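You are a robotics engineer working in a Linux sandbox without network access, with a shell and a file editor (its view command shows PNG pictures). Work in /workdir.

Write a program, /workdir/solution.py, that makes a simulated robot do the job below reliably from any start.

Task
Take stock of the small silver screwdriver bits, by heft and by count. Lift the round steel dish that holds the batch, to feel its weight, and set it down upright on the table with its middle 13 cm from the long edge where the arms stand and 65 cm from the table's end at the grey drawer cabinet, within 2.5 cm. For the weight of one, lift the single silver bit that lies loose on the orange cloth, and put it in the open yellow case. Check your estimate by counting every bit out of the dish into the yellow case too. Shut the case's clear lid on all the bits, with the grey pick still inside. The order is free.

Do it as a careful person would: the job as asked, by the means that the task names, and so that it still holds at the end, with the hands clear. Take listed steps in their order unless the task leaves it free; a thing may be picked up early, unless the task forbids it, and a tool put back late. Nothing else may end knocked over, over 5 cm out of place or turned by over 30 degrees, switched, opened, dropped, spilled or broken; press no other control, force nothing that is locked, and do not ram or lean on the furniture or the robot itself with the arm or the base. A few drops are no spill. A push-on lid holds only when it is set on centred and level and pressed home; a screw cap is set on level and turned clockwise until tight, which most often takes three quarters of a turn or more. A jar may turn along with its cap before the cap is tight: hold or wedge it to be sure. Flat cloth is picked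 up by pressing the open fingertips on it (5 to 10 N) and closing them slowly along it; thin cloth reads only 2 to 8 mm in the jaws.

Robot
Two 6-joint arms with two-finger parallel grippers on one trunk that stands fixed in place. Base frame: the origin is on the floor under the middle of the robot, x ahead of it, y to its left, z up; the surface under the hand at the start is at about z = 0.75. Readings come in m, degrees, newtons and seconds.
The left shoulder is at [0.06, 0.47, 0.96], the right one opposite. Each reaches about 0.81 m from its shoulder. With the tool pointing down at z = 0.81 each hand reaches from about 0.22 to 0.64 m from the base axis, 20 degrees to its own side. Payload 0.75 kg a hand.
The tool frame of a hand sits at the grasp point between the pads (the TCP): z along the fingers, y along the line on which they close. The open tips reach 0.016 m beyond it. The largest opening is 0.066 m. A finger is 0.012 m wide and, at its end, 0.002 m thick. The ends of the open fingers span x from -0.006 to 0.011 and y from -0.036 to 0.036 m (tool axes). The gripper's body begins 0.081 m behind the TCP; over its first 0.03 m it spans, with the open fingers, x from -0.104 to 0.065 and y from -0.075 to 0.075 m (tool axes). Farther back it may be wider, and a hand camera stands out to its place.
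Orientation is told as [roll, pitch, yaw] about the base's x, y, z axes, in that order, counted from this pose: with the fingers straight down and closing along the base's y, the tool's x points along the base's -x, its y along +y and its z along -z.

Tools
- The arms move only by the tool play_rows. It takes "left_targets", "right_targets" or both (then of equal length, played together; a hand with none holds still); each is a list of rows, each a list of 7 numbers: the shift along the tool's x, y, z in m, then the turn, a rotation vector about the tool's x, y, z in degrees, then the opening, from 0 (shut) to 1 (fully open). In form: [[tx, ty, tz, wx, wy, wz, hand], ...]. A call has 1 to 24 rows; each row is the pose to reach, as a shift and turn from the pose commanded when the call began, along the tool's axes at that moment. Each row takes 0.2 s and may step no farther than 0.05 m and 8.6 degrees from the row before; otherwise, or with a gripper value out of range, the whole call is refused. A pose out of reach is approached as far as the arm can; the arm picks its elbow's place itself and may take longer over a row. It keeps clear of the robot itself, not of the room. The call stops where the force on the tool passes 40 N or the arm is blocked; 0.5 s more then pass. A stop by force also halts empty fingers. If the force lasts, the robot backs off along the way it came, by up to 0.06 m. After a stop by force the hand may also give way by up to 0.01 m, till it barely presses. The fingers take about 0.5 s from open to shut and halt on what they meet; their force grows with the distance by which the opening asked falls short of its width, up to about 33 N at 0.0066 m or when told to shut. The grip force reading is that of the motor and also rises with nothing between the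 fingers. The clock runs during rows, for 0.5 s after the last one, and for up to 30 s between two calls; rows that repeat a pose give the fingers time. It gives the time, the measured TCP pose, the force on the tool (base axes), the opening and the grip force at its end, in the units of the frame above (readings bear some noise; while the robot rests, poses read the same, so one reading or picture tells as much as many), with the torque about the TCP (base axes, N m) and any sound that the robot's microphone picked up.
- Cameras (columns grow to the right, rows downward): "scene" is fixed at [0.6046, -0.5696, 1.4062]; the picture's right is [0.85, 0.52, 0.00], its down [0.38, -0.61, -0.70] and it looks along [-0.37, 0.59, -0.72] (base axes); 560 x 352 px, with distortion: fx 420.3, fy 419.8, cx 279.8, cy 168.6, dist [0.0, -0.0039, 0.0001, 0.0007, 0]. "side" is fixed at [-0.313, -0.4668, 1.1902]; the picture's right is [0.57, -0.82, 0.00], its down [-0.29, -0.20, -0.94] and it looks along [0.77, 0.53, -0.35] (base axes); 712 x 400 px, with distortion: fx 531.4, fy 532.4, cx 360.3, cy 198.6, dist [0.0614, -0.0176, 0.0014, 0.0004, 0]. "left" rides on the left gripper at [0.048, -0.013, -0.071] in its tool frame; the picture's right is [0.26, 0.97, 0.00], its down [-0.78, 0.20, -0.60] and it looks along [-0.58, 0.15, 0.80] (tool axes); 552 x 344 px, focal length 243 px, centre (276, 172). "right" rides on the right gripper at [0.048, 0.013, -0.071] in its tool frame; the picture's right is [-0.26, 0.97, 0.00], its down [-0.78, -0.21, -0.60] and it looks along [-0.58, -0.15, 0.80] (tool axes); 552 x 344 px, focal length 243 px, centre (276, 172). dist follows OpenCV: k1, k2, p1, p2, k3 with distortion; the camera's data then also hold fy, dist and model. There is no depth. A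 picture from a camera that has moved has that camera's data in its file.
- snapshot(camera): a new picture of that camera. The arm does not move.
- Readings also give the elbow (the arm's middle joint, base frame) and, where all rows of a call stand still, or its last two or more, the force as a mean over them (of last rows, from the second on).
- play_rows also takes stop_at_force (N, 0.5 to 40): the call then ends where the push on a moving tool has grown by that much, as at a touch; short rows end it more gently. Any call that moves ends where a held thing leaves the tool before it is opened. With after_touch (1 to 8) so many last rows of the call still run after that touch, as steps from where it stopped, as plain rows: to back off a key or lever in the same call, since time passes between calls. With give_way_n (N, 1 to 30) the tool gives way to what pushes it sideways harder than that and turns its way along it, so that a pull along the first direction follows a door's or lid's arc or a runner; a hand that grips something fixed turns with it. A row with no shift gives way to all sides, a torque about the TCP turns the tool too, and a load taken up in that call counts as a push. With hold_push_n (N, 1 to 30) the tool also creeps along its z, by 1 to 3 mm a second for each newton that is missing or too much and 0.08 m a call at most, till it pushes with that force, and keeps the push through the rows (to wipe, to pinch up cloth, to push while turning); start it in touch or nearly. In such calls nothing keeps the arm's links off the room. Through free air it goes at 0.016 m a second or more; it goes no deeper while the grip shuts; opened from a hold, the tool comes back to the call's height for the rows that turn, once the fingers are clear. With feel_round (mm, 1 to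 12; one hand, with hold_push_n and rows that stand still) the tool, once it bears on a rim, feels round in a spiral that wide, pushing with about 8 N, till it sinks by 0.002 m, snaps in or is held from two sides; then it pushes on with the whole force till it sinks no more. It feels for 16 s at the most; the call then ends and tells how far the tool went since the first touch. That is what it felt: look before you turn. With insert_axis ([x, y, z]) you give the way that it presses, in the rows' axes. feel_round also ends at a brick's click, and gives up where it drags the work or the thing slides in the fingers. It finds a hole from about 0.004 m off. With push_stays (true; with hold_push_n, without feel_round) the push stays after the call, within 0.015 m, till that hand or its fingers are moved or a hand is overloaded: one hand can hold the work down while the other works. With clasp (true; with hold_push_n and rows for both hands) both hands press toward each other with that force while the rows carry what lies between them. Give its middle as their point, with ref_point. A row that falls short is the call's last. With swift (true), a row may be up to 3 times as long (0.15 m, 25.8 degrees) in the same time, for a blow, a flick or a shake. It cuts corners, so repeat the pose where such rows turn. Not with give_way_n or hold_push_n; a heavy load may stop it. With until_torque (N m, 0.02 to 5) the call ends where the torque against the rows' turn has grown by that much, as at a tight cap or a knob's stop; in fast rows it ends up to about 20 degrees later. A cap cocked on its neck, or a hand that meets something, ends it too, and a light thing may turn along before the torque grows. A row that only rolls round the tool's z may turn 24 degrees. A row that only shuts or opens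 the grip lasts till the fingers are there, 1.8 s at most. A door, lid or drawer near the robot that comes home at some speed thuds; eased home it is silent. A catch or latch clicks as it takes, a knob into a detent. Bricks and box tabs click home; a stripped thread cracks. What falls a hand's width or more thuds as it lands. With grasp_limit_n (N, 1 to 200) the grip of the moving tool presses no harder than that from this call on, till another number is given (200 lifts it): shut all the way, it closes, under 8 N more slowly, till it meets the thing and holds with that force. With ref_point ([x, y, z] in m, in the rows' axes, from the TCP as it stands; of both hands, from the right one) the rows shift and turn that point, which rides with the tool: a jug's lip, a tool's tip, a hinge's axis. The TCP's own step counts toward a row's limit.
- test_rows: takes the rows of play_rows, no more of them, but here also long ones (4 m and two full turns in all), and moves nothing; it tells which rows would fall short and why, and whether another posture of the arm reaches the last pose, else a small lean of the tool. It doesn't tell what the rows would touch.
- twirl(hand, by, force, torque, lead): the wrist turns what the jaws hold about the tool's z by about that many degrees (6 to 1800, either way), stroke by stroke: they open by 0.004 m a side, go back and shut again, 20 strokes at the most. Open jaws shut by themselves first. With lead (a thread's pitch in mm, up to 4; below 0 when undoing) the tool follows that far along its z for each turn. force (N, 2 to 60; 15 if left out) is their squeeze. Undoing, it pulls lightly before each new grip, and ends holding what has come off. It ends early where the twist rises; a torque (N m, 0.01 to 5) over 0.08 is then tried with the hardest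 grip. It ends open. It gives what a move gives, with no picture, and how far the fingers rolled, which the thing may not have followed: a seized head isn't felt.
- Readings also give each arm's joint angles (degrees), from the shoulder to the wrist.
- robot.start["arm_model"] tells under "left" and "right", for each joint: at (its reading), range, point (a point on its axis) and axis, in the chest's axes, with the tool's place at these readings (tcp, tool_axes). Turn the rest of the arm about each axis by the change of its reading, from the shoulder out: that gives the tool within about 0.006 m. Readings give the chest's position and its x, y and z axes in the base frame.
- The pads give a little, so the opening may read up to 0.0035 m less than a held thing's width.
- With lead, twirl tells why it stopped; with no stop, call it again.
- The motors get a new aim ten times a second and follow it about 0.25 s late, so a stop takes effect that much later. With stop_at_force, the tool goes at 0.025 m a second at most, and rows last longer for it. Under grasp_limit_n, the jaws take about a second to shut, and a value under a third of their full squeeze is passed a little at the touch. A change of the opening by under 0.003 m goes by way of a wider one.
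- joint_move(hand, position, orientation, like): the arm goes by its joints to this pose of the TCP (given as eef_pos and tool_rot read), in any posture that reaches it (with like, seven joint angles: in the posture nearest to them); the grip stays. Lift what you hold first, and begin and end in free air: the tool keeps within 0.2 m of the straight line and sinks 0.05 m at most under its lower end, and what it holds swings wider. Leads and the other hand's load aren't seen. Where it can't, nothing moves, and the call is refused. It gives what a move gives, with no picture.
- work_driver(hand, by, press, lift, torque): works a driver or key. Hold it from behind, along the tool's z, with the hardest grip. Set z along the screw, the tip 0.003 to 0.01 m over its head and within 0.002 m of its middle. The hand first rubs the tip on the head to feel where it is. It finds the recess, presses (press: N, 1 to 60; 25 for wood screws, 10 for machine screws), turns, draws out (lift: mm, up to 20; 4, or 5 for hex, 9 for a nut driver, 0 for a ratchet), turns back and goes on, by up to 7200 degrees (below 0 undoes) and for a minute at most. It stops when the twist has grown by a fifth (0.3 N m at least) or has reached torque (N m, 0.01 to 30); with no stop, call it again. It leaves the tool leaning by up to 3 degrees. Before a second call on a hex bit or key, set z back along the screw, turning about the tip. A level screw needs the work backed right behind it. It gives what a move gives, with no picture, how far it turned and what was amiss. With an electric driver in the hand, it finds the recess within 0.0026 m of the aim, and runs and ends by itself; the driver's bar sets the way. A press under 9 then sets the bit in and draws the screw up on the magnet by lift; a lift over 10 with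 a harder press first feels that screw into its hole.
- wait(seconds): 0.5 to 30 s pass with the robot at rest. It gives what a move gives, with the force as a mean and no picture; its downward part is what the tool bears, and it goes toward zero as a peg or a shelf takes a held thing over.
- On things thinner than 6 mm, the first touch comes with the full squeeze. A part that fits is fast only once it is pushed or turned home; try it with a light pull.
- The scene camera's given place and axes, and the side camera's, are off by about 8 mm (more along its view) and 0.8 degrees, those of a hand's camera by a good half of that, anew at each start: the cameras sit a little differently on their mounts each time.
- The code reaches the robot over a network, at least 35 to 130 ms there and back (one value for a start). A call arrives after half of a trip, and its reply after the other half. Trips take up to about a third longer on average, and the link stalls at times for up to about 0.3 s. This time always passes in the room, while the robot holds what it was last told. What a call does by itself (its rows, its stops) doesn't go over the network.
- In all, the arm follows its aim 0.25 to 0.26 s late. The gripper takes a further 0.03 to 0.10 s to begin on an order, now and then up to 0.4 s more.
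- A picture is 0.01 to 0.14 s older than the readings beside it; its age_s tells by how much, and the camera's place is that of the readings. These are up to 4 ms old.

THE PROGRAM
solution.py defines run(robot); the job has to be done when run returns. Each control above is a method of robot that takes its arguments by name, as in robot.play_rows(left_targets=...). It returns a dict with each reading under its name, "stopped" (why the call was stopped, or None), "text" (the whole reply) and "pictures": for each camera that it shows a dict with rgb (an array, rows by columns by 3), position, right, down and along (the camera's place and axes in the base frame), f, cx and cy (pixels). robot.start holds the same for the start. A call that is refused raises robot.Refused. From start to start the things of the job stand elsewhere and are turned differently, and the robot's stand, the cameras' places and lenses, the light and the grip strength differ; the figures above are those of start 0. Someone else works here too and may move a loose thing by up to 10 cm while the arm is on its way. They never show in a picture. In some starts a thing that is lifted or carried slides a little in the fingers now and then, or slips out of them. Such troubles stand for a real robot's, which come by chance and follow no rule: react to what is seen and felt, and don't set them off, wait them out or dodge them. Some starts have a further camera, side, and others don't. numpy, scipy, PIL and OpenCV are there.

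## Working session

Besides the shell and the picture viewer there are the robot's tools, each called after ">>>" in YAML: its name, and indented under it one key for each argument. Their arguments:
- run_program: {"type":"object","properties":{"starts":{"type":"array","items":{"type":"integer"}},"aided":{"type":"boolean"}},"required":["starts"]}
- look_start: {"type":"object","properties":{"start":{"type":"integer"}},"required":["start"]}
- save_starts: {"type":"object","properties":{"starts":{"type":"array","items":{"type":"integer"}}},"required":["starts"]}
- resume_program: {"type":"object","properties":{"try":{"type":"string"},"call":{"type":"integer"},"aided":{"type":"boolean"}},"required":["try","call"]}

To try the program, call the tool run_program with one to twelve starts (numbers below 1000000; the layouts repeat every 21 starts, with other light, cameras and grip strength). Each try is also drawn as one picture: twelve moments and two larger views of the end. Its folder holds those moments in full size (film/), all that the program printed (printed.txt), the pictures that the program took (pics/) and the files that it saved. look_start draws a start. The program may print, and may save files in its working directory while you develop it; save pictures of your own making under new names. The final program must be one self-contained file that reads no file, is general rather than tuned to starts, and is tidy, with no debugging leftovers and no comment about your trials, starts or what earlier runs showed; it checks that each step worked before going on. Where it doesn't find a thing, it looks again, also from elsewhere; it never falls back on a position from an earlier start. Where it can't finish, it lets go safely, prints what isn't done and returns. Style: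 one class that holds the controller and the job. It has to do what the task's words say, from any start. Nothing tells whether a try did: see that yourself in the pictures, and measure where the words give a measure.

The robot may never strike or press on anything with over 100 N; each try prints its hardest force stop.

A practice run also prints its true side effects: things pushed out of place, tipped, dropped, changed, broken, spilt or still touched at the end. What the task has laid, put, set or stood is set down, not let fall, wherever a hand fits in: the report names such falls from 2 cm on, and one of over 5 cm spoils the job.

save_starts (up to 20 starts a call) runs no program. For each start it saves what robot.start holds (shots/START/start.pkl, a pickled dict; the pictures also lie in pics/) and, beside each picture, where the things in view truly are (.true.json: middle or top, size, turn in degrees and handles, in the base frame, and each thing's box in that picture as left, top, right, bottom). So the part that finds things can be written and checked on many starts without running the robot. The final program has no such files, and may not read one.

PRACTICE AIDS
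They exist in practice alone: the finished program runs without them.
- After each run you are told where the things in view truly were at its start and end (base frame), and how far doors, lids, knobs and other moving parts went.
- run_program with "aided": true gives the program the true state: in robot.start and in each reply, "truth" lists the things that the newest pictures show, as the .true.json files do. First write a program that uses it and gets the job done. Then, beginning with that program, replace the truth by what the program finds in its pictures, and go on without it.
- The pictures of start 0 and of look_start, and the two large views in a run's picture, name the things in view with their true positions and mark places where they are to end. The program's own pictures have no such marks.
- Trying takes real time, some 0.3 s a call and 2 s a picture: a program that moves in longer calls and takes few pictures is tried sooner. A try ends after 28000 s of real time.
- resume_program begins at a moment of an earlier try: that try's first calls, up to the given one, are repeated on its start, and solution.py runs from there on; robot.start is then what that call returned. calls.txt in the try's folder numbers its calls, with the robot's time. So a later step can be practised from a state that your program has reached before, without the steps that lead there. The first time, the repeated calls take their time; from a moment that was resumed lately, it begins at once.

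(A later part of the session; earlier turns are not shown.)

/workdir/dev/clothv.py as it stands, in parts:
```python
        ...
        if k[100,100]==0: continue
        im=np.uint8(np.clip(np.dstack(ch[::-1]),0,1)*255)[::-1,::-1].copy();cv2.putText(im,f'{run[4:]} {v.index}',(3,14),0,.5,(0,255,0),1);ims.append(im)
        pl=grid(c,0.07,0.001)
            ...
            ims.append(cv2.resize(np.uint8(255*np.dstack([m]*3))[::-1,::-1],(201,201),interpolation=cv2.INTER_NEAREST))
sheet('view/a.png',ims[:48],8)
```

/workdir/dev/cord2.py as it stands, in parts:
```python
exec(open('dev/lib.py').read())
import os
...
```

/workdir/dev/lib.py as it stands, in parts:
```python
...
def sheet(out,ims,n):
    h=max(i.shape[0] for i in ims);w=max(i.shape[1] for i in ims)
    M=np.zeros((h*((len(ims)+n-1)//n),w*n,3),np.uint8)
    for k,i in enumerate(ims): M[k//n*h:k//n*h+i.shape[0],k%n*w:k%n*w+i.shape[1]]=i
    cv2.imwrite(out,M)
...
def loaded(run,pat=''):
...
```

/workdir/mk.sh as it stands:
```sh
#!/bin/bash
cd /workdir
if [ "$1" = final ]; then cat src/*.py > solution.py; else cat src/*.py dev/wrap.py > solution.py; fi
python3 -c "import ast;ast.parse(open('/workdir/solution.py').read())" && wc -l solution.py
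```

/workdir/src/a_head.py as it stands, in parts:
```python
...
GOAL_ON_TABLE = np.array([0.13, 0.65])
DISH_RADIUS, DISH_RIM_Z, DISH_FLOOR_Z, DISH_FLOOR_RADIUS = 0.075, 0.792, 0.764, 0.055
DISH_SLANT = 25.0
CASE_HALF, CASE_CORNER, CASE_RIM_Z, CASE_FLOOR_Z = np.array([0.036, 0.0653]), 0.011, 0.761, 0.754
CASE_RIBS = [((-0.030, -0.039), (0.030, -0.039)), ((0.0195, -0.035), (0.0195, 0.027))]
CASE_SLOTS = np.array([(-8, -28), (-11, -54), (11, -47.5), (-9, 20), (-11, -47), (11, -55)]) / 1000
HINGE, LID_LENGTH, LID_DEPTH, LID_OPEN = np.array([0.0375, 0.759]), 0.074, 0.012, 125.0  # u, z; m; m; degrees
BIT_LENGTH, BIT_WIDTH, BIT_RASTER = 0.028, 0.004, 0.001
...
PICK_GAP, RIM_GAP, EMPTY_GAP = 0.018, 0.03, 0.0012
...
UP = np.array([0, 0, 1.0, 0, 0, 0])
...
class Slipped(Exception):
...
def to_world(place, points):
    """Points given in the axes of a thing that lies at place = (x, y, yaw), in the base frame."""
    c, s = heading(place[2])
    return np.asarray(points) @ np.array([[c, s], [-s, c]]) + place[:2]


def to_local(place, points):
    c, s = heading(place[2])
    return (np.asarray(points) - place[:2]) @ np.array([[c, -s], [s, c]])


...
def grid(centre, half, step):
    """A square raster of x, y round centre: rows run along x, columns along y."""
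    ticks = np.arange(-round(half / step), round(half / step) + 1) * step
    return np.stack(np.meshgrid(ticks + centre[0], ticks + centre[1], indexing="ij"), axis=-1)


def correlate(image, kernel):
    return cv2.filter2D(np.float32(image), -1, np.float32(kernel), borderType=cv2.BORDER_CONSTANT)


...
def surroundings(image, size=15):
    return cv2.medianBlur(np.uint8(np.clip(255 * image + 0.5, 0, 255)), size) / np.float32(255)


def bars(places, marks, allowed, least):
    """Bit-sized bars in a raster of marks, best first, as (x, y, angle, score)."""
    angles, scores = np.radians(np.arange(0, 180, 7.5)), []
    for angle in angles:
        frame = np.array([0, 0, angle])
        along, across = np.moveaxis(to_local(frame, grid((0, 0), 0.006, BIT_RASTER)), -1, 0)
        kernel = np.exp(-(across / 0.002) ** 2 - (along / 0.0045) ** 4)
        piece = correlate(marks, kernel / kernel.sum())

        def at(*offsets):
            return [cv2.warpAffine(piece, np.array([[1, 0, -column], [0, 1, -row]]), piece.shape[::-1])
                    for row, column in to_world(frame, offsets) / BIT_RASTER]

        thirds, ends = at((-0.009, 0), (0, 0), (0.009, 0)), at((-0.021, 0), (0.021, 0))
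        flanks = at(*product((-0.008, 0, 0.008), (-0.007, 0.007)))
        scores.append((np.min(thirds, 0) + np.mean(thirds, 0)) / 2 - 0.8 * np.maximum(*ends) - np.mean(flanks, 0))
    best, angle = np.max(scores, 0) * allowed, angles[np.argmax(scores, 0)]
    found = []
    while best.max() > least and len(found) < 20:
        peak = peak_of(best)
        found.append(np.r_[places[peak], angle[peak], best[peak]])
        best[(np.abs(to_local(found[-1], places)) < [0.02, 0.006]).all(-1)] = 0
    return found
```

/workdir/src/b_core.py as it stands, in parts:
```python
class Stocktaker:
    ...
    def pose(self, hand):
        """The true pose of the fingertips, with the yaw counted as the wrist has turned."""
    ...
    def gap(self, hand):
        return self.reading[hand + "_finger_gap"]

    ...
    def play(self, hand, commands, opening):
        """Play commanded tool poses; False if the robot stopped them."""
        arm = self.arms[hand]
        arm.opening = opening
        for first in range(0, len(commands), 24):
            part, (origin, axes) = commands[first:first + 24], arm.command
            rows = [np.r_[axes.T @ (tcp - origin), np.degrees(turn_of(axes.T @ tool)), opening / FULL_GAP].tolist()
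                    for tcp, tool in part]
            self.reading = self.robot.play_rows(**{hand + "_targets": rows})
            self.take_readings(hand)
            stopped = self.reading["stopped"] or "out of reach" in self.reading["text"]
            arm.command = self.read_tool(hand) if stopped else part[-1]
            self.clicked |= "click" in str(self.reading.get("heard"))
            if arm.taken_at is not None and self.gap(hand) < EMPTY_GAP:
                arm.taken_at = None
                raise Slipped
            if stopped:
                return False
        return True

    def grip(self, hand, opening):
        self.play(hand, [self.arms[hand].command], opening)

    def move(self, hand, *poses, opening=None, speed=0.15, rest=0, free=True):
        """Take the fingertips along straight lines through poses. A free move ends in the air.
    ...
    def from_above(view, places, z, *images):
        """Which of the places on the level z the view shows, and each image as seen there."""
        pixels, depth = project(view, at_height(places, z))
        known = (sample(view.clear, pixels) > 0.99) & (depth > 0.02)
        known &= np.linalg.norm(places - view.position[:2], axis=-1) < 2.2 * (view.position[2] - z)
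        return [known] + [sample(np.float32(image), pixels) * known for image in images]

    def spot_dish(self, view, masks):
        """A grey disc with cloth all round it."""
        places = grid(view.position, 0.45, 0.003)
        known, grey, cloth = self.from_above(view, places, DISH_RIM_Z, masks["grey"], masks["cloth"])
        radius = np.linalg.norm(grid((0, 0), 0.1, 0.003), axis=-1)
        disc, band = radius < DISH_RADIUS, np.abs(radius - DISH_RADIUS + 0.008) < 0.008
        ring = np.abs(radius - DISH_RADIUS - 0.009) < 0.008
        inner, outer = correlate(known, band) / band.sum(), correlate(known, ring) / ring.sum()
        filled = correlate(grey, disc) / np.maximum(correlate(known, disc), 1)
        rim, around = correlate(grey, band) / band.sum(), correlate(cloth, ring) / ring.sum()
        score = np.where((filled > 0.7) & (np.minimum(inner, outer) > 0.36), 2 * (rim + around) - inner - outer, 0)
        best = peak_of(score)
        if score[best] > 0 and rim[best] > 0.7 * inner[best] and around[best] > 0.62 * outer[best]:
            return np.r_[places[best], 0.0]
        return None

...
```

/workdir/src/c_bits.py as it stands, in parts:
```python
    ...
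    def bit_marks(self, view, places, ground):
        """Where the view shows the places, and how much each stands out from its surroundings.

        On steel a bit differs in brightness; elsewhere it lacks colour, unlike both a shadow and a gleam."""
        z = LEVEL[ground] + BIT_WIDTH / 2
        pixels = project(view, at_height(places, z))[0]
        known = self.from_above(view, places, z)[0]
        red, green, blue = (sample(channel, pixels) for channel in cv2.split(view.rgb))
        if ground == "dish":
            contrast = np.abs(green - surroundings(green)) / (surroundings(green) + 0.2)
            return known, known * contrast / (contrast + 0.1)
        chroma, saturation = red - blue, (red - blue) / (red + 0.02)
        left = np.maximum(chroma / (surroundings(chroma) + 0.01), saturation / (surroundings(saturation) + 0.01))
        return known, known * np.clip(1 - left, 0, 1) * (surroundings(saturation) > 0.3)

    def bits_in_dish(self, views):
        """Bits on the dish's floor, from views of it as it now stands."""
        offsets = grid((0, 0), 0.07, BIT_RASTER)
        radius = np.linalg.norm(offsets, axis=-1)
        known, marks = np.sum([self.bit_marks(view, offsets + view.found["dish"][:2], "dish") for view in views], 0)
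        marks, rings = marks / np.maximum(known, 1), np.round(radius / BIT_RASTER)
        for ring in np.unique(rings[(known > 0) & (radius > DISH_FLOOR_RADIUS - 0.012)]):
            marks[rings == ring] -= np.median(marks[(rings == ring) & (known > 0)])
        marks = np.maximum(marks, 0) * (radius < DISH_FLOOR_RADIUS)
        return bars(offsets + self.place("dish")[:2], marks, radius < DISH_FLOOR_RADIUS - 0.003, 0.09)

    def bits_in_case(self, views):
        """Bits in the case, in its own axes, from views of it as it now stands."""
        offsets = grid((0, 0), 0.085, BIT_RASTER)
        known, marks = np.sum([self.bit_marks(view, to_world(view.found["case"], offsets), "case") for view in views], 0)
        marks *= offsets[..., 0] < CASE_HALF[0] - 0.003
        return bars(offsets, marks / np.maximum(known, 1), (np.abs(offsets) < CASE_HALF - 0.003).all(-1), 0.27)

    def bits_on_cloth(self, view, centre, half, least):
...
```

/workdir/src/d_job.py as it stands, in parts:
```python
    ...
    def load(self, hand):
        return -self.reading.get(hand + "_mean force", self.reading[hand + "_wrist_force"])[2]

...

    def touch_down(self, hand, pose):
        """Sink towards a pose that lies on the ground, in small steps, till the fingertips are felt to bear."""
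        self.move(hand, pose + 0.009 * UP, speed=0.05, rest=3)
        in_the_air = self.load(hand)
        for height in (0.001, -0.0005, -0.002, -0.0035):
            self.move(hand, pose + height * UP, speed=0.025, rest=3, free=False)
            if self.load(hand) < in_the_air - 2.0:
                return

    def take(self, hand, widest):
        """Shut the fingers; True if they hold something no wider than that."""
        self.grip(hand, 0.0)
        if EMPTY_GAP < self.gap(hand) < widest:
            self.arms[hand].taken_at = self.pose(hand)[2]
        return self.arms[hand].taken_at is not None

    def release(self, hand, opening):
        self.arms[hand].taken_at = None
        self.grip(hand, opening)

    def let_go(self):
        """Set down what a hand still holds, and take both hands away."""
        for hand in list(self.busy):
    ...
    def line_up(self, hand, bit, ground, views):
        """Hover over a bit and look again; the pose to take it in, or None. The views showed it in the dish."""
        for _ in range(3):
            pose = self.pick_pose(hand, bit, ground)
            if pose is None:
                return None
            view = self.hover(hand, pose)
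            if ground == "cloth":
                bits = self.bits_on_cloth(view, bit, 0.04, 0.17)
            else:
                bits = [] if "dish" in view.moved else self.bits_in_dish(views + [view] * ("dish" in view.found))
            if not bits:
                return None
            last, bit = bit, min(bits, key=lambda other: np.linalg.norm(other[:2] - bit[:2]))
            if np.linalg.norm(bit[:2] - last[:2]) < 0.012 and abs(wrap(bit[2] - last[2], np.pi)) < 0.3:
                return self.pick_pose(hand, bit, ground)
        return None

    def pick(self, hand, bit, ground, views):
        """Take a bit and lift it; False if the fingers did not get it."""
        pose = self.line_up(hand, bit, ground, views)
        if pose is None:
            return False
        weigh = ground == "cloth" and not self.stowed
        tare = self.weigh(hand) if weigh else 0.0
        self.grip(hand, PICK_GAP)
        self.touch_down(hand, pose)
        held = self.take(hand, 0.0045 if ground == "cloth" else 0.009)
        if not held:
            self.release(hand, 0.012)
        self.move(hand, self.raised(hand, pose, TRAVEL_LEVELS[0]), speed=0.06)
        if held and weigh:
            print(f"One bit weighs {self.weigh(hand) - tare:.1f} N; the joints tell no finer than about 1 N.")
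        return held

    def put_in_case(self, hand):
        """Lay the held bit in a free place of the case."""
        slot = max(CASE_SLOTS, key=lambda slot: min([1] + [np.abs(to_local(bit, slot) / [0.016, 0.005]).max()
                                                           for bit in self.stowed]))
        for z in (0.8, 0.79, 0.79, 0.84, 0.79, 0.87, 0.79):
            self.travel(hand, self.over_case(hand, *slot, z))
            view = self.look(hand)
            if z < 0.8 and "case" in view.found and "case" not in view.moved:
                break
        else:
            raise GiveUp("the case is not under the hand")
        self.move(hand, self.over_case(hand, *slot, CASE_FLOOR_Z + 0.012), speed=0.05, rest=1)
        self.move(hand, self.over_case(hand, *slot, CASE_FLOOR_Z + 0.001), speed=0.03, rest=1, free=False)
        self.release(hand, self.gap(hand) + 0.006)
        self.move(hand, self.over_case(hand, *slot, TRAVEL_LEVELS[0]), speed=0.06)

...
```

```bash
cd /workdir && cat > dev/casev.py <<'E'
exec(open('dev/lib.py').read())
# rectified case views of the last count
ims=[]
for run in sys.argv[1:]:
    vs=[(J,v) for J,v in loaded(run,'ferry/inspect')][-3:];J=vs[0][0]
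    for J,v in vs:
        if 'case' not in v.found: continue
        pl=to_world(v.found['case'],grid((0,0),0.07,0.0004)[70:-70])
        k,*c=J.from_above(v,pl,0.756,*cv2.split(v.rgb))
        im=np.uint8(np.clip(np.dstack(c[::-1]),0,1)*255)[::-1,::-1].copy();cv2.putText(im,run[4:],(3,14),0,.5,(0,255,0),1);ims.append(im)
    off=grid((0,0),0.07,0.001)[28:-28];k,m=np.sum([J.bit_marks(v,to_world(v.found['case'],off),'case') for _,v in vs if 'case' in v.found],0)
    ims.append(cv2.resize(np.uint8(255*np.dstack([m/np.maximum(k,1)]*3))[::-1,::-1],(351,211),interpolation=cv2.INTER_NEAREST))
sheet('view/a.png',ims,4)
E
python3 dev/casev.py 010_start0 010_start1 010_start8
```

```text
(no output)
```

View /workdir/view/a.png

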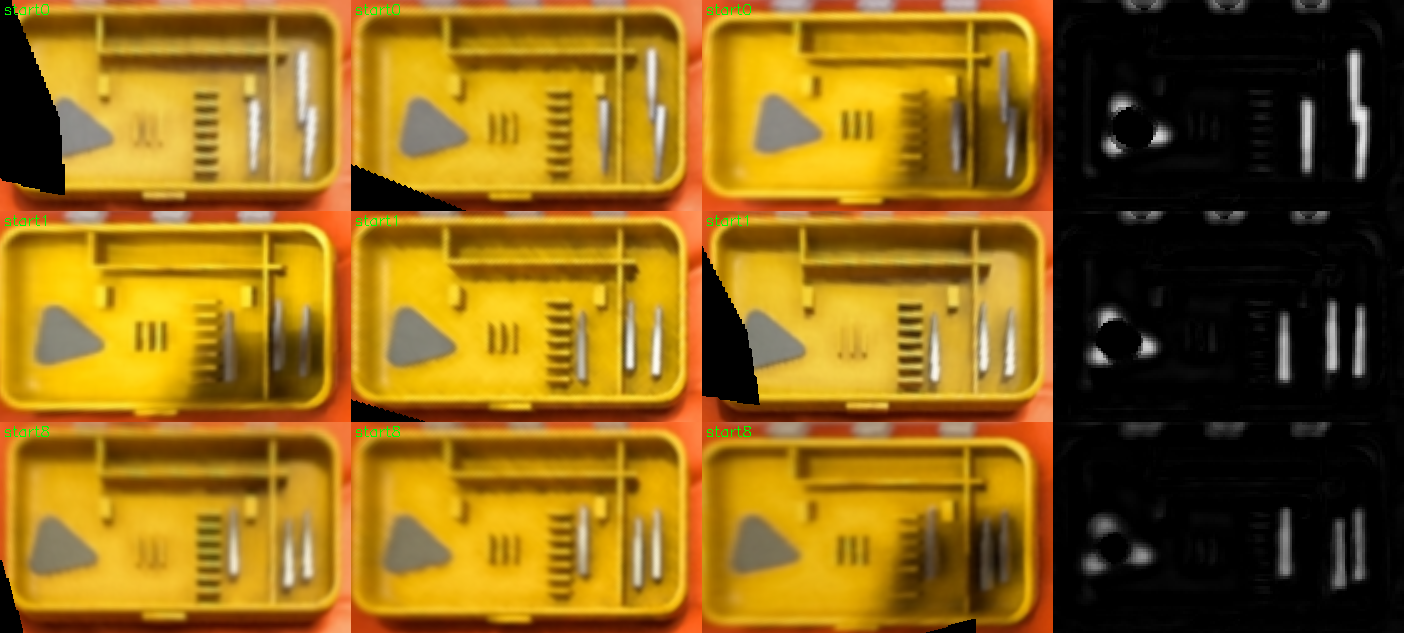

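```bash
cd /workdir && python3 - <<'E'
def sub(f,a,b):
    s=open(f).read();assert s.count(a)==1,(f,a,s.count(a));open(f,'w').write(s.replace(a,b))
A,B,C,D=['src/%s.py'%n for n in('a_head','b_core','c_bits','d_job')]
sub(A,'[(-8, -28), (-11, -54), (11, -47.5), (-9, 20), (-11, -47), (11, -55)]','[(-7, -28.5), (-11, -51.5), (14, -51)]')
sub(A,'''def bars(places, marks, allowed, least):
    """Bit-sized bars in a raster of marks, best first, as (x, y, angle, score)."""''','''def bars(places, marks, allowed, least, crowded=False):
    """Bit-sized bars in a raster of marks, best first, as (x, y, angle, score); crowded ones may have neighbours."""''')
sub(A,'''        flanks = at(*product((-0.008, 0, 0.008), (-0.007, 0.007)))
        scores.append((np.min(thirds, 0) + np.mean(thirds, 0)) / 2 - 0.8 * np.maximum(*ends) - np.mean(flanks, 0))
''','''        flanks = [np.mean(at((-0.008, side), (0, side), (0.008, side)), 0) for side in (-0.007, 0.007)]
        clutter = 0.8 * np.min(ends, 0) + np.min(flanks, 0) if crowded else 0.8 * np.max(ends, 0) + np.mean(flanks, 0)
        scores.append((np.min(thirds, 0) + np.mean(thirds, 0)) / 2 - clutter)
''')
sub(A,'''        best[(np.abs(to_local(found[-1], places)) < [0.02, 0.006]).all(-1)] = 0''','''        best[(np.abs(to_local(found[-1], places)) < [0.019, 0.004 if crowded else 0.006]).all(-1)] = 0''')
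sub(C,'''        return known, known * np.clip(1 - left, 0, 1) * (surroundings(saturation) > 0.3)
''','''        coloured = np.uint8(surroundings(saturation) > 0.3)
        if ground == "case":  # keep off the corners of the grey pick
            coloured = cv2.erode(coloured | ~known, np.ones((13, 13)))
        return known, known * coloured * np.clip(1 - left, 0, 1)
''')
sub(C,'''        return bars(offsets, marks / np.maximum(known, 1), (np.abs(offsets) < CASE_HALF - 0.003).all(-1), 0.27)''','''        inside = (np.abs(offsets) < CASE_HALF - 0.003).all(-1)
        return bars(offsets, marks / np.maximum(known, 1), inside, 0.27, crowded=True)''')
E
cat > dev/casec.py <<'E'
exec(open('dev/lib.py').read())
import itertools
for run in sys.argv[1:]:
    L=[(J,v) for J,v in loaded(run,'inspect#') if 'case' in v.found]
    groups=[];
    for J,v in L:
        if groups and groups[-1][-1].tag==v.tag and v.index-groups[-1][-1].index<=3 and len(groups[-1])<3: groups[-1].append(v)
        else: groups.append([v])
    old=bars
    def low(p,m,a,l,crowded=False): return old(p,m,a,0.1,crowded)
    globals()['bars']=low
    for g in groups:
        if len(g)==3 and g[0].tag.endswith(('ferry/inspect','shut_lid/inspect','loose_bit/inspect')): print(run,g[0].index,[(round(b[0]*1e3),round(b[1]*1e3),round(np.degrees(b[2])),round(float(b[3]),2)) for b in J.bits_in_case(g)])
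    globals()['bars']=old
E
python3 dev/casec.py 010_start0 010_start1 010_start8 008_start0 008_start1 009_start0
```

```text
Traceback (most recent call last):
  File "/workdir/dev/casec.py", line 4, in <module>
    L=[(J,v) for J,v in loaded(run,'inspect#') if 'case' in v.found]
                        ~~~~~~^^^^^^^^^^^^^^^^
  File "<string>", line 40, in loaded
FileNotFoundError: [Errno 2] No such file or directory: '/workdir/runs/009_start0/log.pkl'
```

```bash
cd /workdir && python3 dev/casec.py 010_start0 010_start1 010_start8 008_start0 008_start1; grep -m3 inspect runs/010_start0/out.txt | cut -c1-150
```

```text
11 stow_loose_bit/inspect/look_at/travel r t 19.0 to [326.5, -71.3, 865.0] [5.0, 0.0, 0.0] err [1.2, -0.7, 0.6] gap 0.066 Fz 2.0 
12 stow_loose_bit/inspect/look_at r LOOK  case [395.9, -64.5] -1.0 T[399.0, -60.0] dish [372.0, -253.7] T[380.0, -250.0] {'case': (True, 66, 66, False
13 stow_loose_bit/inspect/look_at/travel r t 22.3 to [350.9, -118.5, 850.0] [50.0, 0.0, 0.0] err [-2.1, 0.5, -4.3] gap 0.066 Fz -2.4 
```

```bash
cd /workdir && sed -i "s/'inspect#'/'inspect\/look_at#'/; s/('ferry\/inspect','shut_lid\/inspect','loose_bit\/inspect')/('ferry\/inspect\/look_at','shut_lid\/inspect\/look_at','loose_bit\/inspect\/look_at')/" dev/casec.py && python3 dev/casec.py 010_start0 010_start1 010_start8 008_start0 008_start1
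```

```text
010_start0 12 []
010_start0 46 [(-11, -31, 0, 0.55), (-17, -35, 22, 0.11), (3, -27, 22, 0.11), (-16, -27, 158, 0.1)]
010_start0 108 [(-13, -52, 0, 0.57), (-10, -32, 0, 0.53), (-17, -48, 158, 0.12), (-16, -28, 158, 0.11), (3, -28, 22, 0.11), (-6, -48, 22, 0.11), (-2, -42, 82, 0.1), (-17, -36, 30, 0.1)]
010_start0 136 [(8, -51, 0, 0.62), (-14, -53, 0, 0.59), (-10, -31, 0, 0.54), (5, -47, 30, 0.14), (-12, -57, 30, 0.14), (-16, -35, 22, 0.13), (18, -47, 22, 0.13), (-3, -57, 158, 0.13), (-5, -35, 158, 0.12), (-9, -60, 53, 0.11), (21, -56, 150, 0.11), (27, -50, 0, 0.1)]
010_start0 148 [(8, -51, 0, 0.62), (-13, -54, 0, 0.58), (-11, -32, 0, 0.56), (4, -47, 38, 0.13), (-12, -58, 30, 0.13), (21, -56, 150, 0.12), (19, -47, 22, 0.12), (-16, -36, 22, 0.12), (-2, -58, 158, 0.12), (27, -51, 0, 0.11), (3, -28, 22, 0.11), (-16, -28, 158, 0.11), (4, -41, 120, 0.1), (-12, -49, 158, 0.1)]
010_start1 14 []
010_start1 105 [(-14, -26, 0, 0.54), (-14, -22, 30, 0.1)]
010_start1 151 [(-14, -25, 0, 0.47), (-9, -49, 7, 0.4), (-10, -45, 0, 0.18), (-13, -21, 0, 0.14), (-23, -29, 22, 0.1)]
010_start1 171 [(-14, -24, 0, 0.54), (-9, -47, 0, 0.45), (-16, -51, 15, 0.17), (-9, -28, 158, 0.11), (-24, -28, 22, 0.11), (0, -51, 158, 0.11), (-27, -20, 158, 0.1)]
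010_start1 200 [(-14, -23, 0, 0.49), (-12, -52, 0, 0.29), (-9, -42, 0, 0.19), (-13, -19, 0, 0.13), (-18, -48, 38, 0.12), (-23, -27, 22, 0.1)]
010_start1 242 [(-10, -41, 0, 0.48), (-11, -53, 0, 0.45), (-14, -22, 0, 0.44), (-19, -46, 68, 0.17), (2, -46, 75, 0.11), (-22, -28, 98, 0.1)]
010_start1 276 [(-14, -22, 0, 0.51), (-12, -52, 0, 0.27), (-8, -42, 0, 0.16), (-23, -26, 22, 0.11), (-17, -48, 38, 0.11), (-12, -26, 158, 0.1), (5, -22, 0, 0.1)]
010_start8 14 []
010_start8 101 [(-7, -26, 0, 0.48)]
010_start8 164 [(-7, -25, 0, 0.43), (-11, -48, 0, 0.32)]
010_start8 192 [(-6, -23, 0, 0.47), (-11, -46, 0, 0.12), (-3, -51, 165, 0.12)]
010_start8 249 [(-7, -23, 0, 0.36), (-7, -52, 0, 0.3), (-12, -44, 0, 0.29), (-18, -48, 135, 0.15), (-1, -48, 135, 0.13)]
010_start8 267 [(-7, -23, 0, 0.45), (-11, -45, 0, 0.28), (-5, -50, 165, 0.16)]
008_start0 18 []
008_start0 96 [(-8, -27, 0, 0.52)]
008_start0 122 [(-12, -53, 0, 0.49), (-8, -28, 0, 0.48), (-11, -32, 0, 0.11), (-4, -57, 158, 0.11)]
008_start1 11 []
008_start1 37 [(-13, -28, 7, 0.54), (-5, -31, 165, 0.12), (-19, -33, 30, 0.12), (-24, -25, 158, 0.11), (6, -26, 7, 0.1)]
```

```bash
cd /workdir && cat > dev/casev.py <<'E'
exec(open('dev/lib.py').read())
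# rectified case views of a count: run:first index
ims=[]
for a in sys.argv[1:]:
    run,i=a.split(':');vs=[(J,v) for J,v in loaded(run,'inspect') if v.index>=int(i) and 'case' in v.found][:3];J=vs[0][0]
    for J,v in vs:
        pl=to_world(v.found['case'],grid((0,0),0.07,0.0004)[70:-70])
        k,*c=J.from_above(v,pl,0.756,*cv2.split(v.rgb))
        im=np.uint8(np.clip(np.dstack(c[::-1]),0,1)*255)[::-1,::-1].copy();cv2.putText(im,f'{run[4:]} {v.index}',(3,14),0,.5,(0,255,0),1);ims.append(im)
    off=grid((0,0),0.07,0.001)[28:-28];k,m=np.sum([J.bit_marks(v,to_world(v.found['case'],off),'case') for _,v in vs if 'case' in v.found],0)
    ims.append(cv2.resize(np.uint8(255*np.dstack([m/np.maximum(k,1)]*3))[::-1,::-1],(351,211),interpolation=cv2.INTER_NEAREST))
sheet('view/a.png',ims,4)
E
python3 dev/casev.py 010_start1:151 010_start1:200 010_start1:276 010_start8:192 010_start8:267
```

```text
(no output)
```

View /workdir/view/a.png

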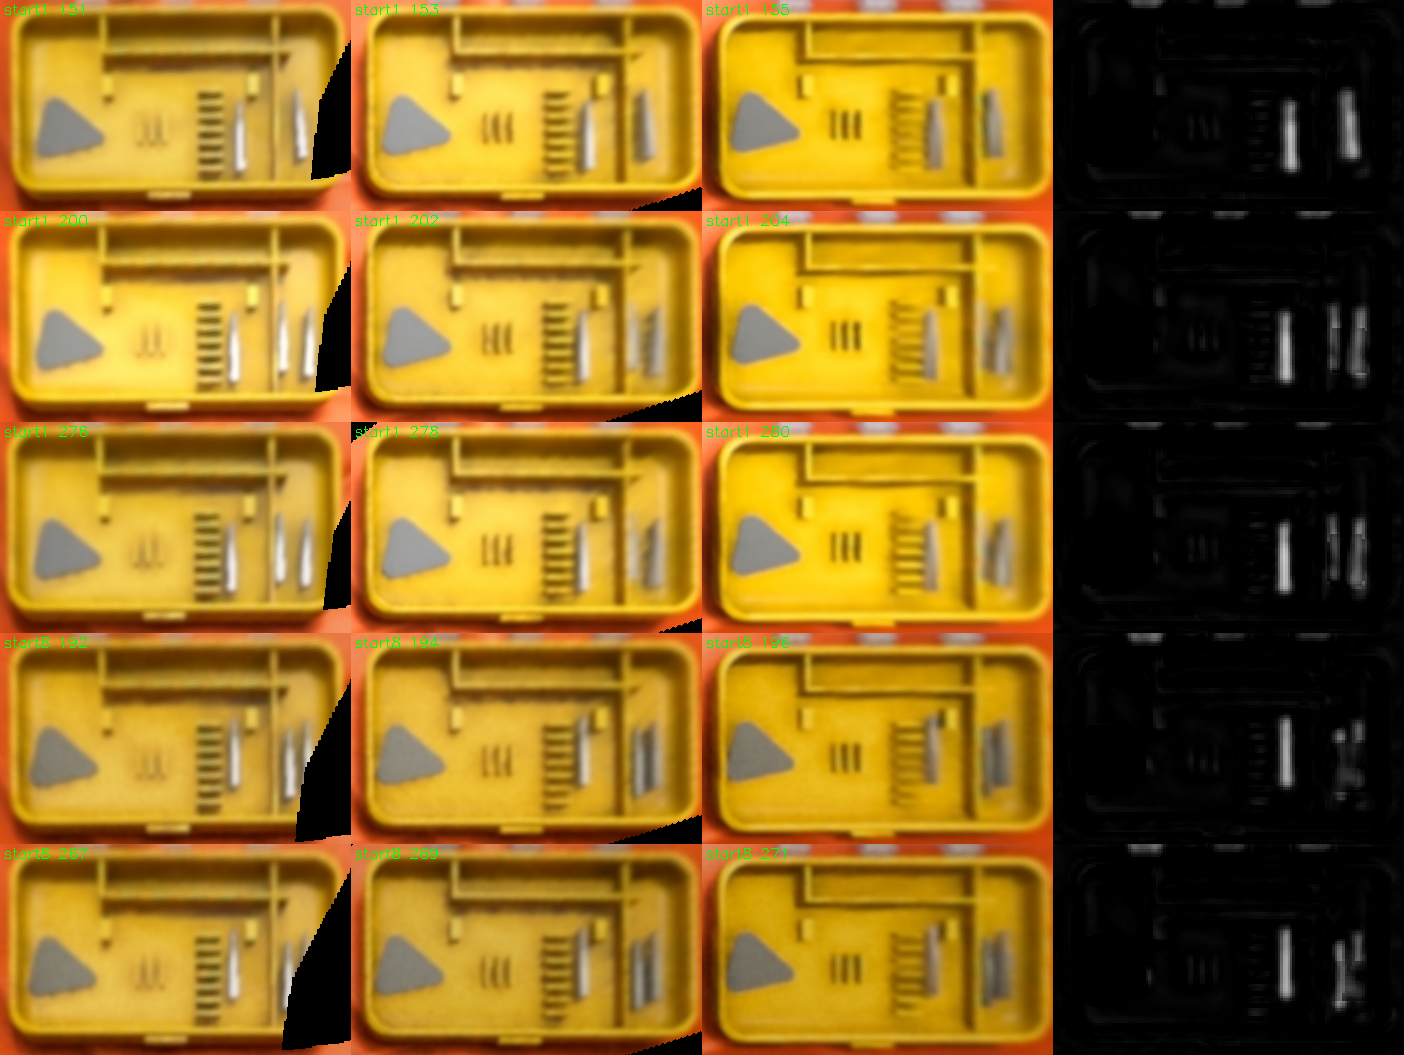

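```bash
cd /workdir && python3 - <<'E'
def sub(f,a,b):
    s=open(f).read();assert s.count(a)==1,(f,a,s.count(a));open(f,'w').write(s.replace(a,b))
A,B,C,D=['src/%s.py'%n for n in('a_head','b_core','c_bits','d_job')]
s=open(C).read();a=s.index('        chroma, saturation = red - blue');b=s.index('    def bits_in_dish')
s=s[:a]+'''        chroma, saturation = red - blue, (red - blue) / (red + 0.02)
        if ground == "case":
            usual = np.median(saturation[known]) if known.any() else 1.0
            return known, known * np.clip(1 - saturation / surroundings(np.where(known, saturation, usual), 41), 0, 1)
        left = np.maximum(chroma / (surroundings(chroma) + 0.01), saturation / (surroundings(saturation) + 0.01))
        return known, known * np.clip(1 - left, 0, 1) * (surroundings(saturation) > 0.3)

'''+s[b:]
open(C,'w').write(s)
sub(C,'''        marks *= offsets[..., 0] < CASE_HALF[0] - 0.003
        inside = (np.abs(offsets) < CASE_HALF - 0.003).all(-1)
        return bars(offsets, marks / np.maximum(known, 1), inside, 0.27, crowded=True)''','''        inside = (np.abs(offsets) < CASE_HALF - 0.002).all(-1)
        marks = inside * marks / np.maximum(known, 1)
        pick = cv2.dilate(cv2.erode(np.uint8(marks > 0.35), disc(0.007)), disc(0.014))
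        return bars(offsets, marks * (pick == 0), inside, 0.27, crowded=True)''')
sub(A,'''def correlate(''','''def disc(radius):
    return np.uint8(np.linalg.norm(grid((0, 0), radius, BIT_RASTER), axis=-1) <= radius)


def correlate(''')
s=open(B).read()
s=s.replace('disc, band = radius < DISH_RADIUS','whole, band = radius < DISH_RADIUS').replace('correlate(grey, disc) / np.maximum(correlate(known, disc), 1)','correlate(grey, whole) / np.maximum(correlate(known, whole), 1)')
open(B,'w').write(s)
E
python3 dev/casec.py 010_start0 010_start1 010_start8 008_start0 008_start1 | cut -c1-170; python3 dev/casev.py 010_start1:151 010_start1:200 010_start8:192 010_start0:136
```

```text
010_start0 12 []
010_start0 46 [(-12, -31, 0, 0.59), (-14, -35, 22, 0.14), (7, -30, 7, 0.13), (-21, -27, 158, 0.12), (-6, -27, 22, 0.12), (0, -35, 158, 0.11), (-25, -35, 30, 0.11)]
010_start0 108 [(-13, -52, 0, 0.6), (-11, -31, 0, 0.56), (-11, -35, 0, 0.16), (-21, -48, 158, 0.12), (8, -30, 7, 0.12), (-2, -42, 82, 0.11), (6, -53, 172, 0.11), (-17, -5
010_start0 136 [(8, -51, 7, 0.64), (-13, -53, 0, 0.62), (-11, -31, 0, 0.57), (-11, -57, 30, 0.17), (-15, -35, 15, 0.15), (20, -54, 158, 0.15), (-2, -57, 158, 0.15), (-20,
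010_start0 148 [(8, -51, 0, 0.66), (-13, -54, 0, 0.62), (-11, -32, 0, 0.59), (-12, -58, 30, 0.16), (-17, -36, 22, 0.14), (-2, -58, 158, 0.14), (14, -47, 22, 0.14), (21, -
010_start1 14 []
010_start1 105 [(-14, -26, 0, 0.56), (-15, -22, 30, 0.12), (-24, -22, 158, 0.11), (-14, -31, 150, 0.11), (-3, -31, 165, 0.1)]
010_start1 151 [(-14, -25, 0, 0.53), (-9, -48, 0, 0.44), (-12, -52, 0, 0.3), (-14, -21, 0, 0.2), (-8, -44, 0, 0.19), (7, -52, 165, 0.15), (-16, -29, 0, 0.14), (10, -48, 1
010_start1 171 [(-14, -24, 0, 0.58), (-9, -47, 0, 0.5), (-12, -51, 0, 0.3), (-15, -28, 0, 0.16), (7, -51, 165, 0.15), (-15, -20, 0, 0.14), (10, -47, 0, 0.12), (-17, -42, 
010_start1 200 [(-14, -23, 0, 0.55), (-12, -53, 0, 0.54), (-10, -43, 0, 0.45), (-16, -48, 38, 0.28), (-9, -48, 142, 0.18), (-14, -19, 0, 0.18), (7, -54, 0, 0.18), (-2, -4
010_start1 242 [(-10, -41, 0, 0.5), (-15, -22, 0, 0.48), (-12, -52, 0, 0.46), (-19, -46, 68, 0.22), (-1, -37, 30, 0.12), (-22, -26, 22, 0.12), (1, -46, 75, 0.11), (-4, -2
010_start1 276 [(-12, -52, 0, 0.56), (-14, -22, 0, 0.55), (-10, -42, 0, 0.46), (-16, -47, 38, 0.3), (-7, -47, 135, 0.19), (7, -53, 0, 0.18), (-15, -26, 0, 0.17), (-23, -4
010_start8 14 []
010_start8 101 [(-7, -26, 0, 0.51), (-7, -22, 0, 0.12)]
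010_start8 164 [(-7, -25, 0, 0.47), (-11, -49, 0, 0.37), (-12, -45, 0, 0.19), (-7, -21, 0, 0.14), (-9, -29, 0, 0.13), (8, -53, 165, 0.11), (-15, -54, 0, 0.11), (-19, -40,
010_start8 192 [(-11, -45, 0, 0.56), (-6, -23, 0, 0.51), (-9, -51, 172, 0.47), (-10, -55, 0, 0.22), (10, -53, 0, 0.16), (0, -27, 158, 0.15), (-7, -19, 0, 0.13), (-11, -27
010_start8 249 [(-13, -44, 0, 0.45), (-7, -23, 0, 0.42), (-9, -52, 0, 0.41), (-15, -48, 150, 0.32), (-6, -48, 158, 0.21), (-8, -19, 0, 0.12), (-24, -48, 158, 0.11)]
010_start8 267 [(-11, -45, 0, 0.55), (-7, -23, 0, 0.5), (-10, -51, 172, 0.45), (-11, -55, 0, 0.2), (9, -53, 172, 0.17), (-1, -27, 158, 0.13), (-8, -19, 0, 0.13), (-21, -4
008_start0 18 []
008_start0 96 [(-8, -27, 0, 0.55), (-10, -31, 30, 0.11), (7, -31, 142, 0.1), (11, -28, 172, 0.1), (-19, -31, 30, 0.1)]
008_start0 122 [(-13, -53, 0, 0.52), (-8, -28, 0, 0.5), (-6, -57, 158, 0.13), (-11, -32, 0, 0.12), (-17, -57, 22, 0.11), (-17, -48, 150, 0.11)]
008_start1 11 []
008_start1 37 [(-13, -28, 7, 0.59), (-12, -32, 7, 0.21), (-21, -25, 165, 0.14), (-8, -23, 30, 0.12), (-22, -39, 90, 0.1)]
```

View /workdir/view/a.png

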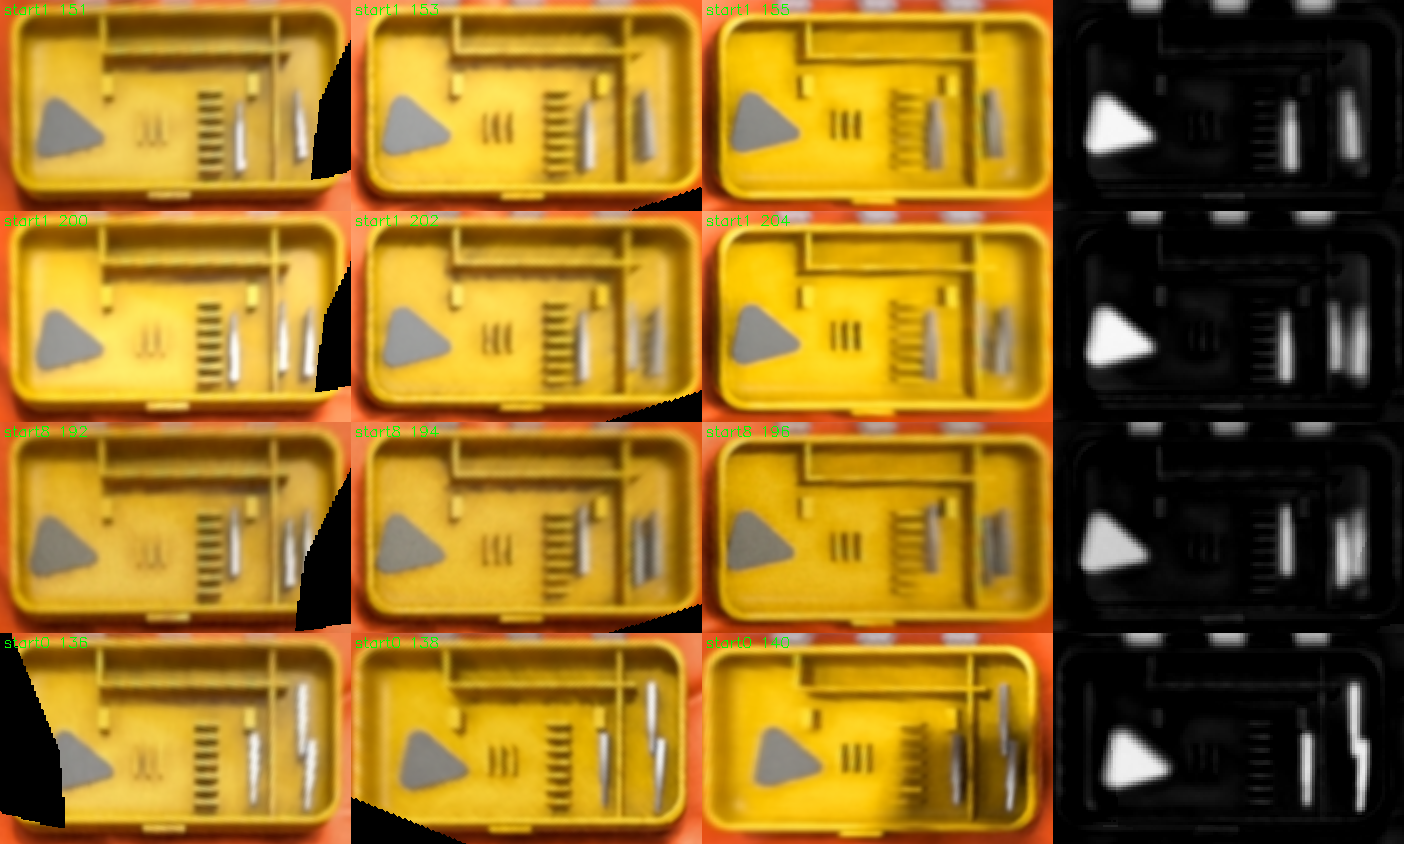

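```bash
cd /workdir && cat > dev/ed.py <<'E'
def sub(f,a,b):
    s=open(f).read();assert s.count(a)==1,(f,a,s.count(a));open(f,'w').write(s.replace(a,b))
def between(f,a,b,new):
    s=open(f).read();i=s.index(a);j=s.index(b,i+1);open(f,'w').write(s[:i]+new+s[j:])
A,B,C,D=['/workdir/src/%s.py'%n for n in('a_head','b_core','c_bits','d_job')]
E
python3 - <<'E'
exec(open('/workdir/dev/ed.py').read())
sub(A,'[0.019, 0.004 if crowded else 0.006]','[0.019, 0.0055]')
sub(B,'''            if arm.taken_at is not None and self.gap(hand) < EMPTY_GAP:''','''            if arm.taken_at is not None and (self.gap(hand) < EMPTY_GAP or "left the tool" in str(stopped)):''')
sub(B,'''        self.play(hand, [self.arms[hand].command], opening)''','''        """Open or shut the fingers; a stop by force halts them, so it may take several goes."""
        return any(self.play(hand, [self.arms[hand].command], opening) for _ in range(3))''')
between(D,'    def touch_down','    def release','''    def touch_down(self, hand, pose):
        """Feel for the ground at a pose, then come just down to it; False if the fingers meet something higher."""
        self.move(hand, pose + 0.009 * UP, speed=0.05, rest=1)
        for depth in (0.002, 0.005):
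            self.move(hand, pose - depth * UP, speed=0.025, rest=1, free=False)
            ground = self.pose(hand)[2] - pose[2]
            if ground > 0.0015 - depth:
                break
        if ground > 0.006:
            return False
        self.move(hand, pose + (ground + 0.01) * UP, speed=0.05)
        self.move(hand, pose + (ground + 0.004) * UP, speed=0.025, rest=1)
        self.move(hand, pose + (ground + 0.0002) * UP, speed=0.025, rest=1, free=False)
        return True

    def take(self, hand, widest):
        """Shut the fingers; True if they hold something no wider than that."""
        if self.grip(hand, 0.0) and EMPTY_GAP < self.gap(hand) < widest:
            self.arms[hand].taken_at = self.pose(hand)[2]
        return self.arms[hand].taken_at is not None

''')
sub(D,'''        self.touch_down(hand, pose)
        held = self.take(hand, 0.0045 if ground == "cloth" else 0.009)''','''        held = self.touch_down(hand, pose) and self.take(hand, 0.0045 if ground == "cloth" else 0.009)''')
sub(D,'[0.016, 0.005]','[0.02, 0.012]')
sub(D,'bit, 0.04, 0.17)','bit, 0.04, 0.22)')
sub(A,'DISH_RIM_Z, DISH_FLOOR_Z, DISH_FLOOR_RADIUS = 0.075, 0.792, 0.764, 0.055','DISH_RIM_Z, DISH_FLOOR_Z, DISH_FLOOR_RADIUS = 0.075, 0.792, 0.7645, 0.055')
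E
python3 dev/casec.py 010_start1 010_start8 | cut -c1-130; ./mk.sh
```

```text
010_start1 14 []
010_start1 105 [(-14, -26, 0, 0.56), (-14, -20, 38, 0.1)]
010_start1 151 [(-14, -25, 0, 0.53), (-9, -48, 0, 0.44), (-14, -54, 0, 0.17), (10, -53, 165, 0.13), (-18, -19, 150, 0.11), (10, -4
010_start1 171 [(-14, -24, 0, 0.58), (-9, -47, 0, 0.5), (-14, -53, 0, 0.16), (5, -53, 165, 0.13), (10, -48, 172, 0.12), (-14, -18,
010_start1 200 [(-14, -23, 0, 0.55), (-12, -53, 0, 0.54), (-10, -43, 0, 0.45), (7, -54, 0, 0.18), (-21, -29, 98, 0.13), (-17, -17,
010_start1 242 [(-10, -41, 0, 0.5), (-15, -22, 0, 0.48), (-12, -52, 0, 0.46), (-21, -28, 98, 0.11), (9, -39, 15, 0.1)]
010_start1 276 [(-12, -52, 0, 0.56), (-14, -22, 0, 0.55), (-10, -42, 0, 0.46), (7, -53, 0, 0.18), (-21, -28, 98, 0.13), (-12, -58,
010_start8 14 []
010_start8 101 [(-7, -26, 0, 0.51)]
010_start8 164 [(-7, -25, 0, 0.47), (-11, -49, 0, 0.37), (8, -53, 165, 0.11), (-19, -40, 82, 0.1)]
010_start8 192 [(-11, -45, 0, 0.56), (-6, -23, 0, 0.51), (-9, -51, 172, 0.47), (10, -53, 0, 0.16), (-21, -55, 15, 0.13), (8, -47, 
010_start8 249 [(-13, -44, 0, 0.45), (-7, -23, 0, 0.42), (-9, -52, 0, 0.41)]
010_start8 267 [(-11, -45, 0, 0.55), (-7, -23, 0, 0.5), (-10, -51, 172, 0.45), (9, -53, 172, 0.17), (-22, -55, 22, 0.12), (8, -45,
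1270 solution.py
```

```bash
cd /workdir && python3 - <<'E'
import pickle
L=pickle.load(open('runs/010_start0/log.pkl','rb'))
for l in L[30:33]: print(l[0],[k for k in l[2] if not k.startswith(('left','right'))], list(l[2].get('pictures',{})))
E
ls -la runs/010_start0; df -h . | tail -1
```

```text
play_rows ['stopped', 'text', 'time_s', 'chest position', 'chest axes', 'truth', 'pictures'] []
play_rows ['stopped', 'text', 'time_s', 'chest position', 'chest axes', 'truth', 'pictures'] []
play_rows ['stopped', 'text', 'time_s', 'chest position', 'chest axes', 'truth', 'pictures'] []
total 36032
drwxr-xr-x  4 agent agent     4096 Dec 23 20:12 .
drwxr-xr-x 26 agent agent     4096 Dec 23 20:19 ..
-rw-r--r--  1 agent agent     3908 Jan  1  1970 calls.txt
drwxr-xr-x  2 agent agent     4096 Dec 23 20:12 film
-rw-r--r--  1 agent agent  1491659 Jan  1  1970 film.png
-rw-r--r--  1 agent agent 35232789 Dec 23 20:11 log.pkl
-rw-r--r--  1 agent agent    24730 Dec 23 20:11 out.txt
drwxr-xr-x  2 agent agent     4096 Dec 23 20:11 pics
-rw-r--r--  1 agent agent      201 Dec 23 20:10 printed.txt
-rw-r--r--  1 agent agent    66828 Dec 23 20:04 solution.py
-rw-r--r--  1 agent agent    42372 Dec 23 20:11 views.pkl
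/dev/vda        252G  2.7G   79G   4% /
```

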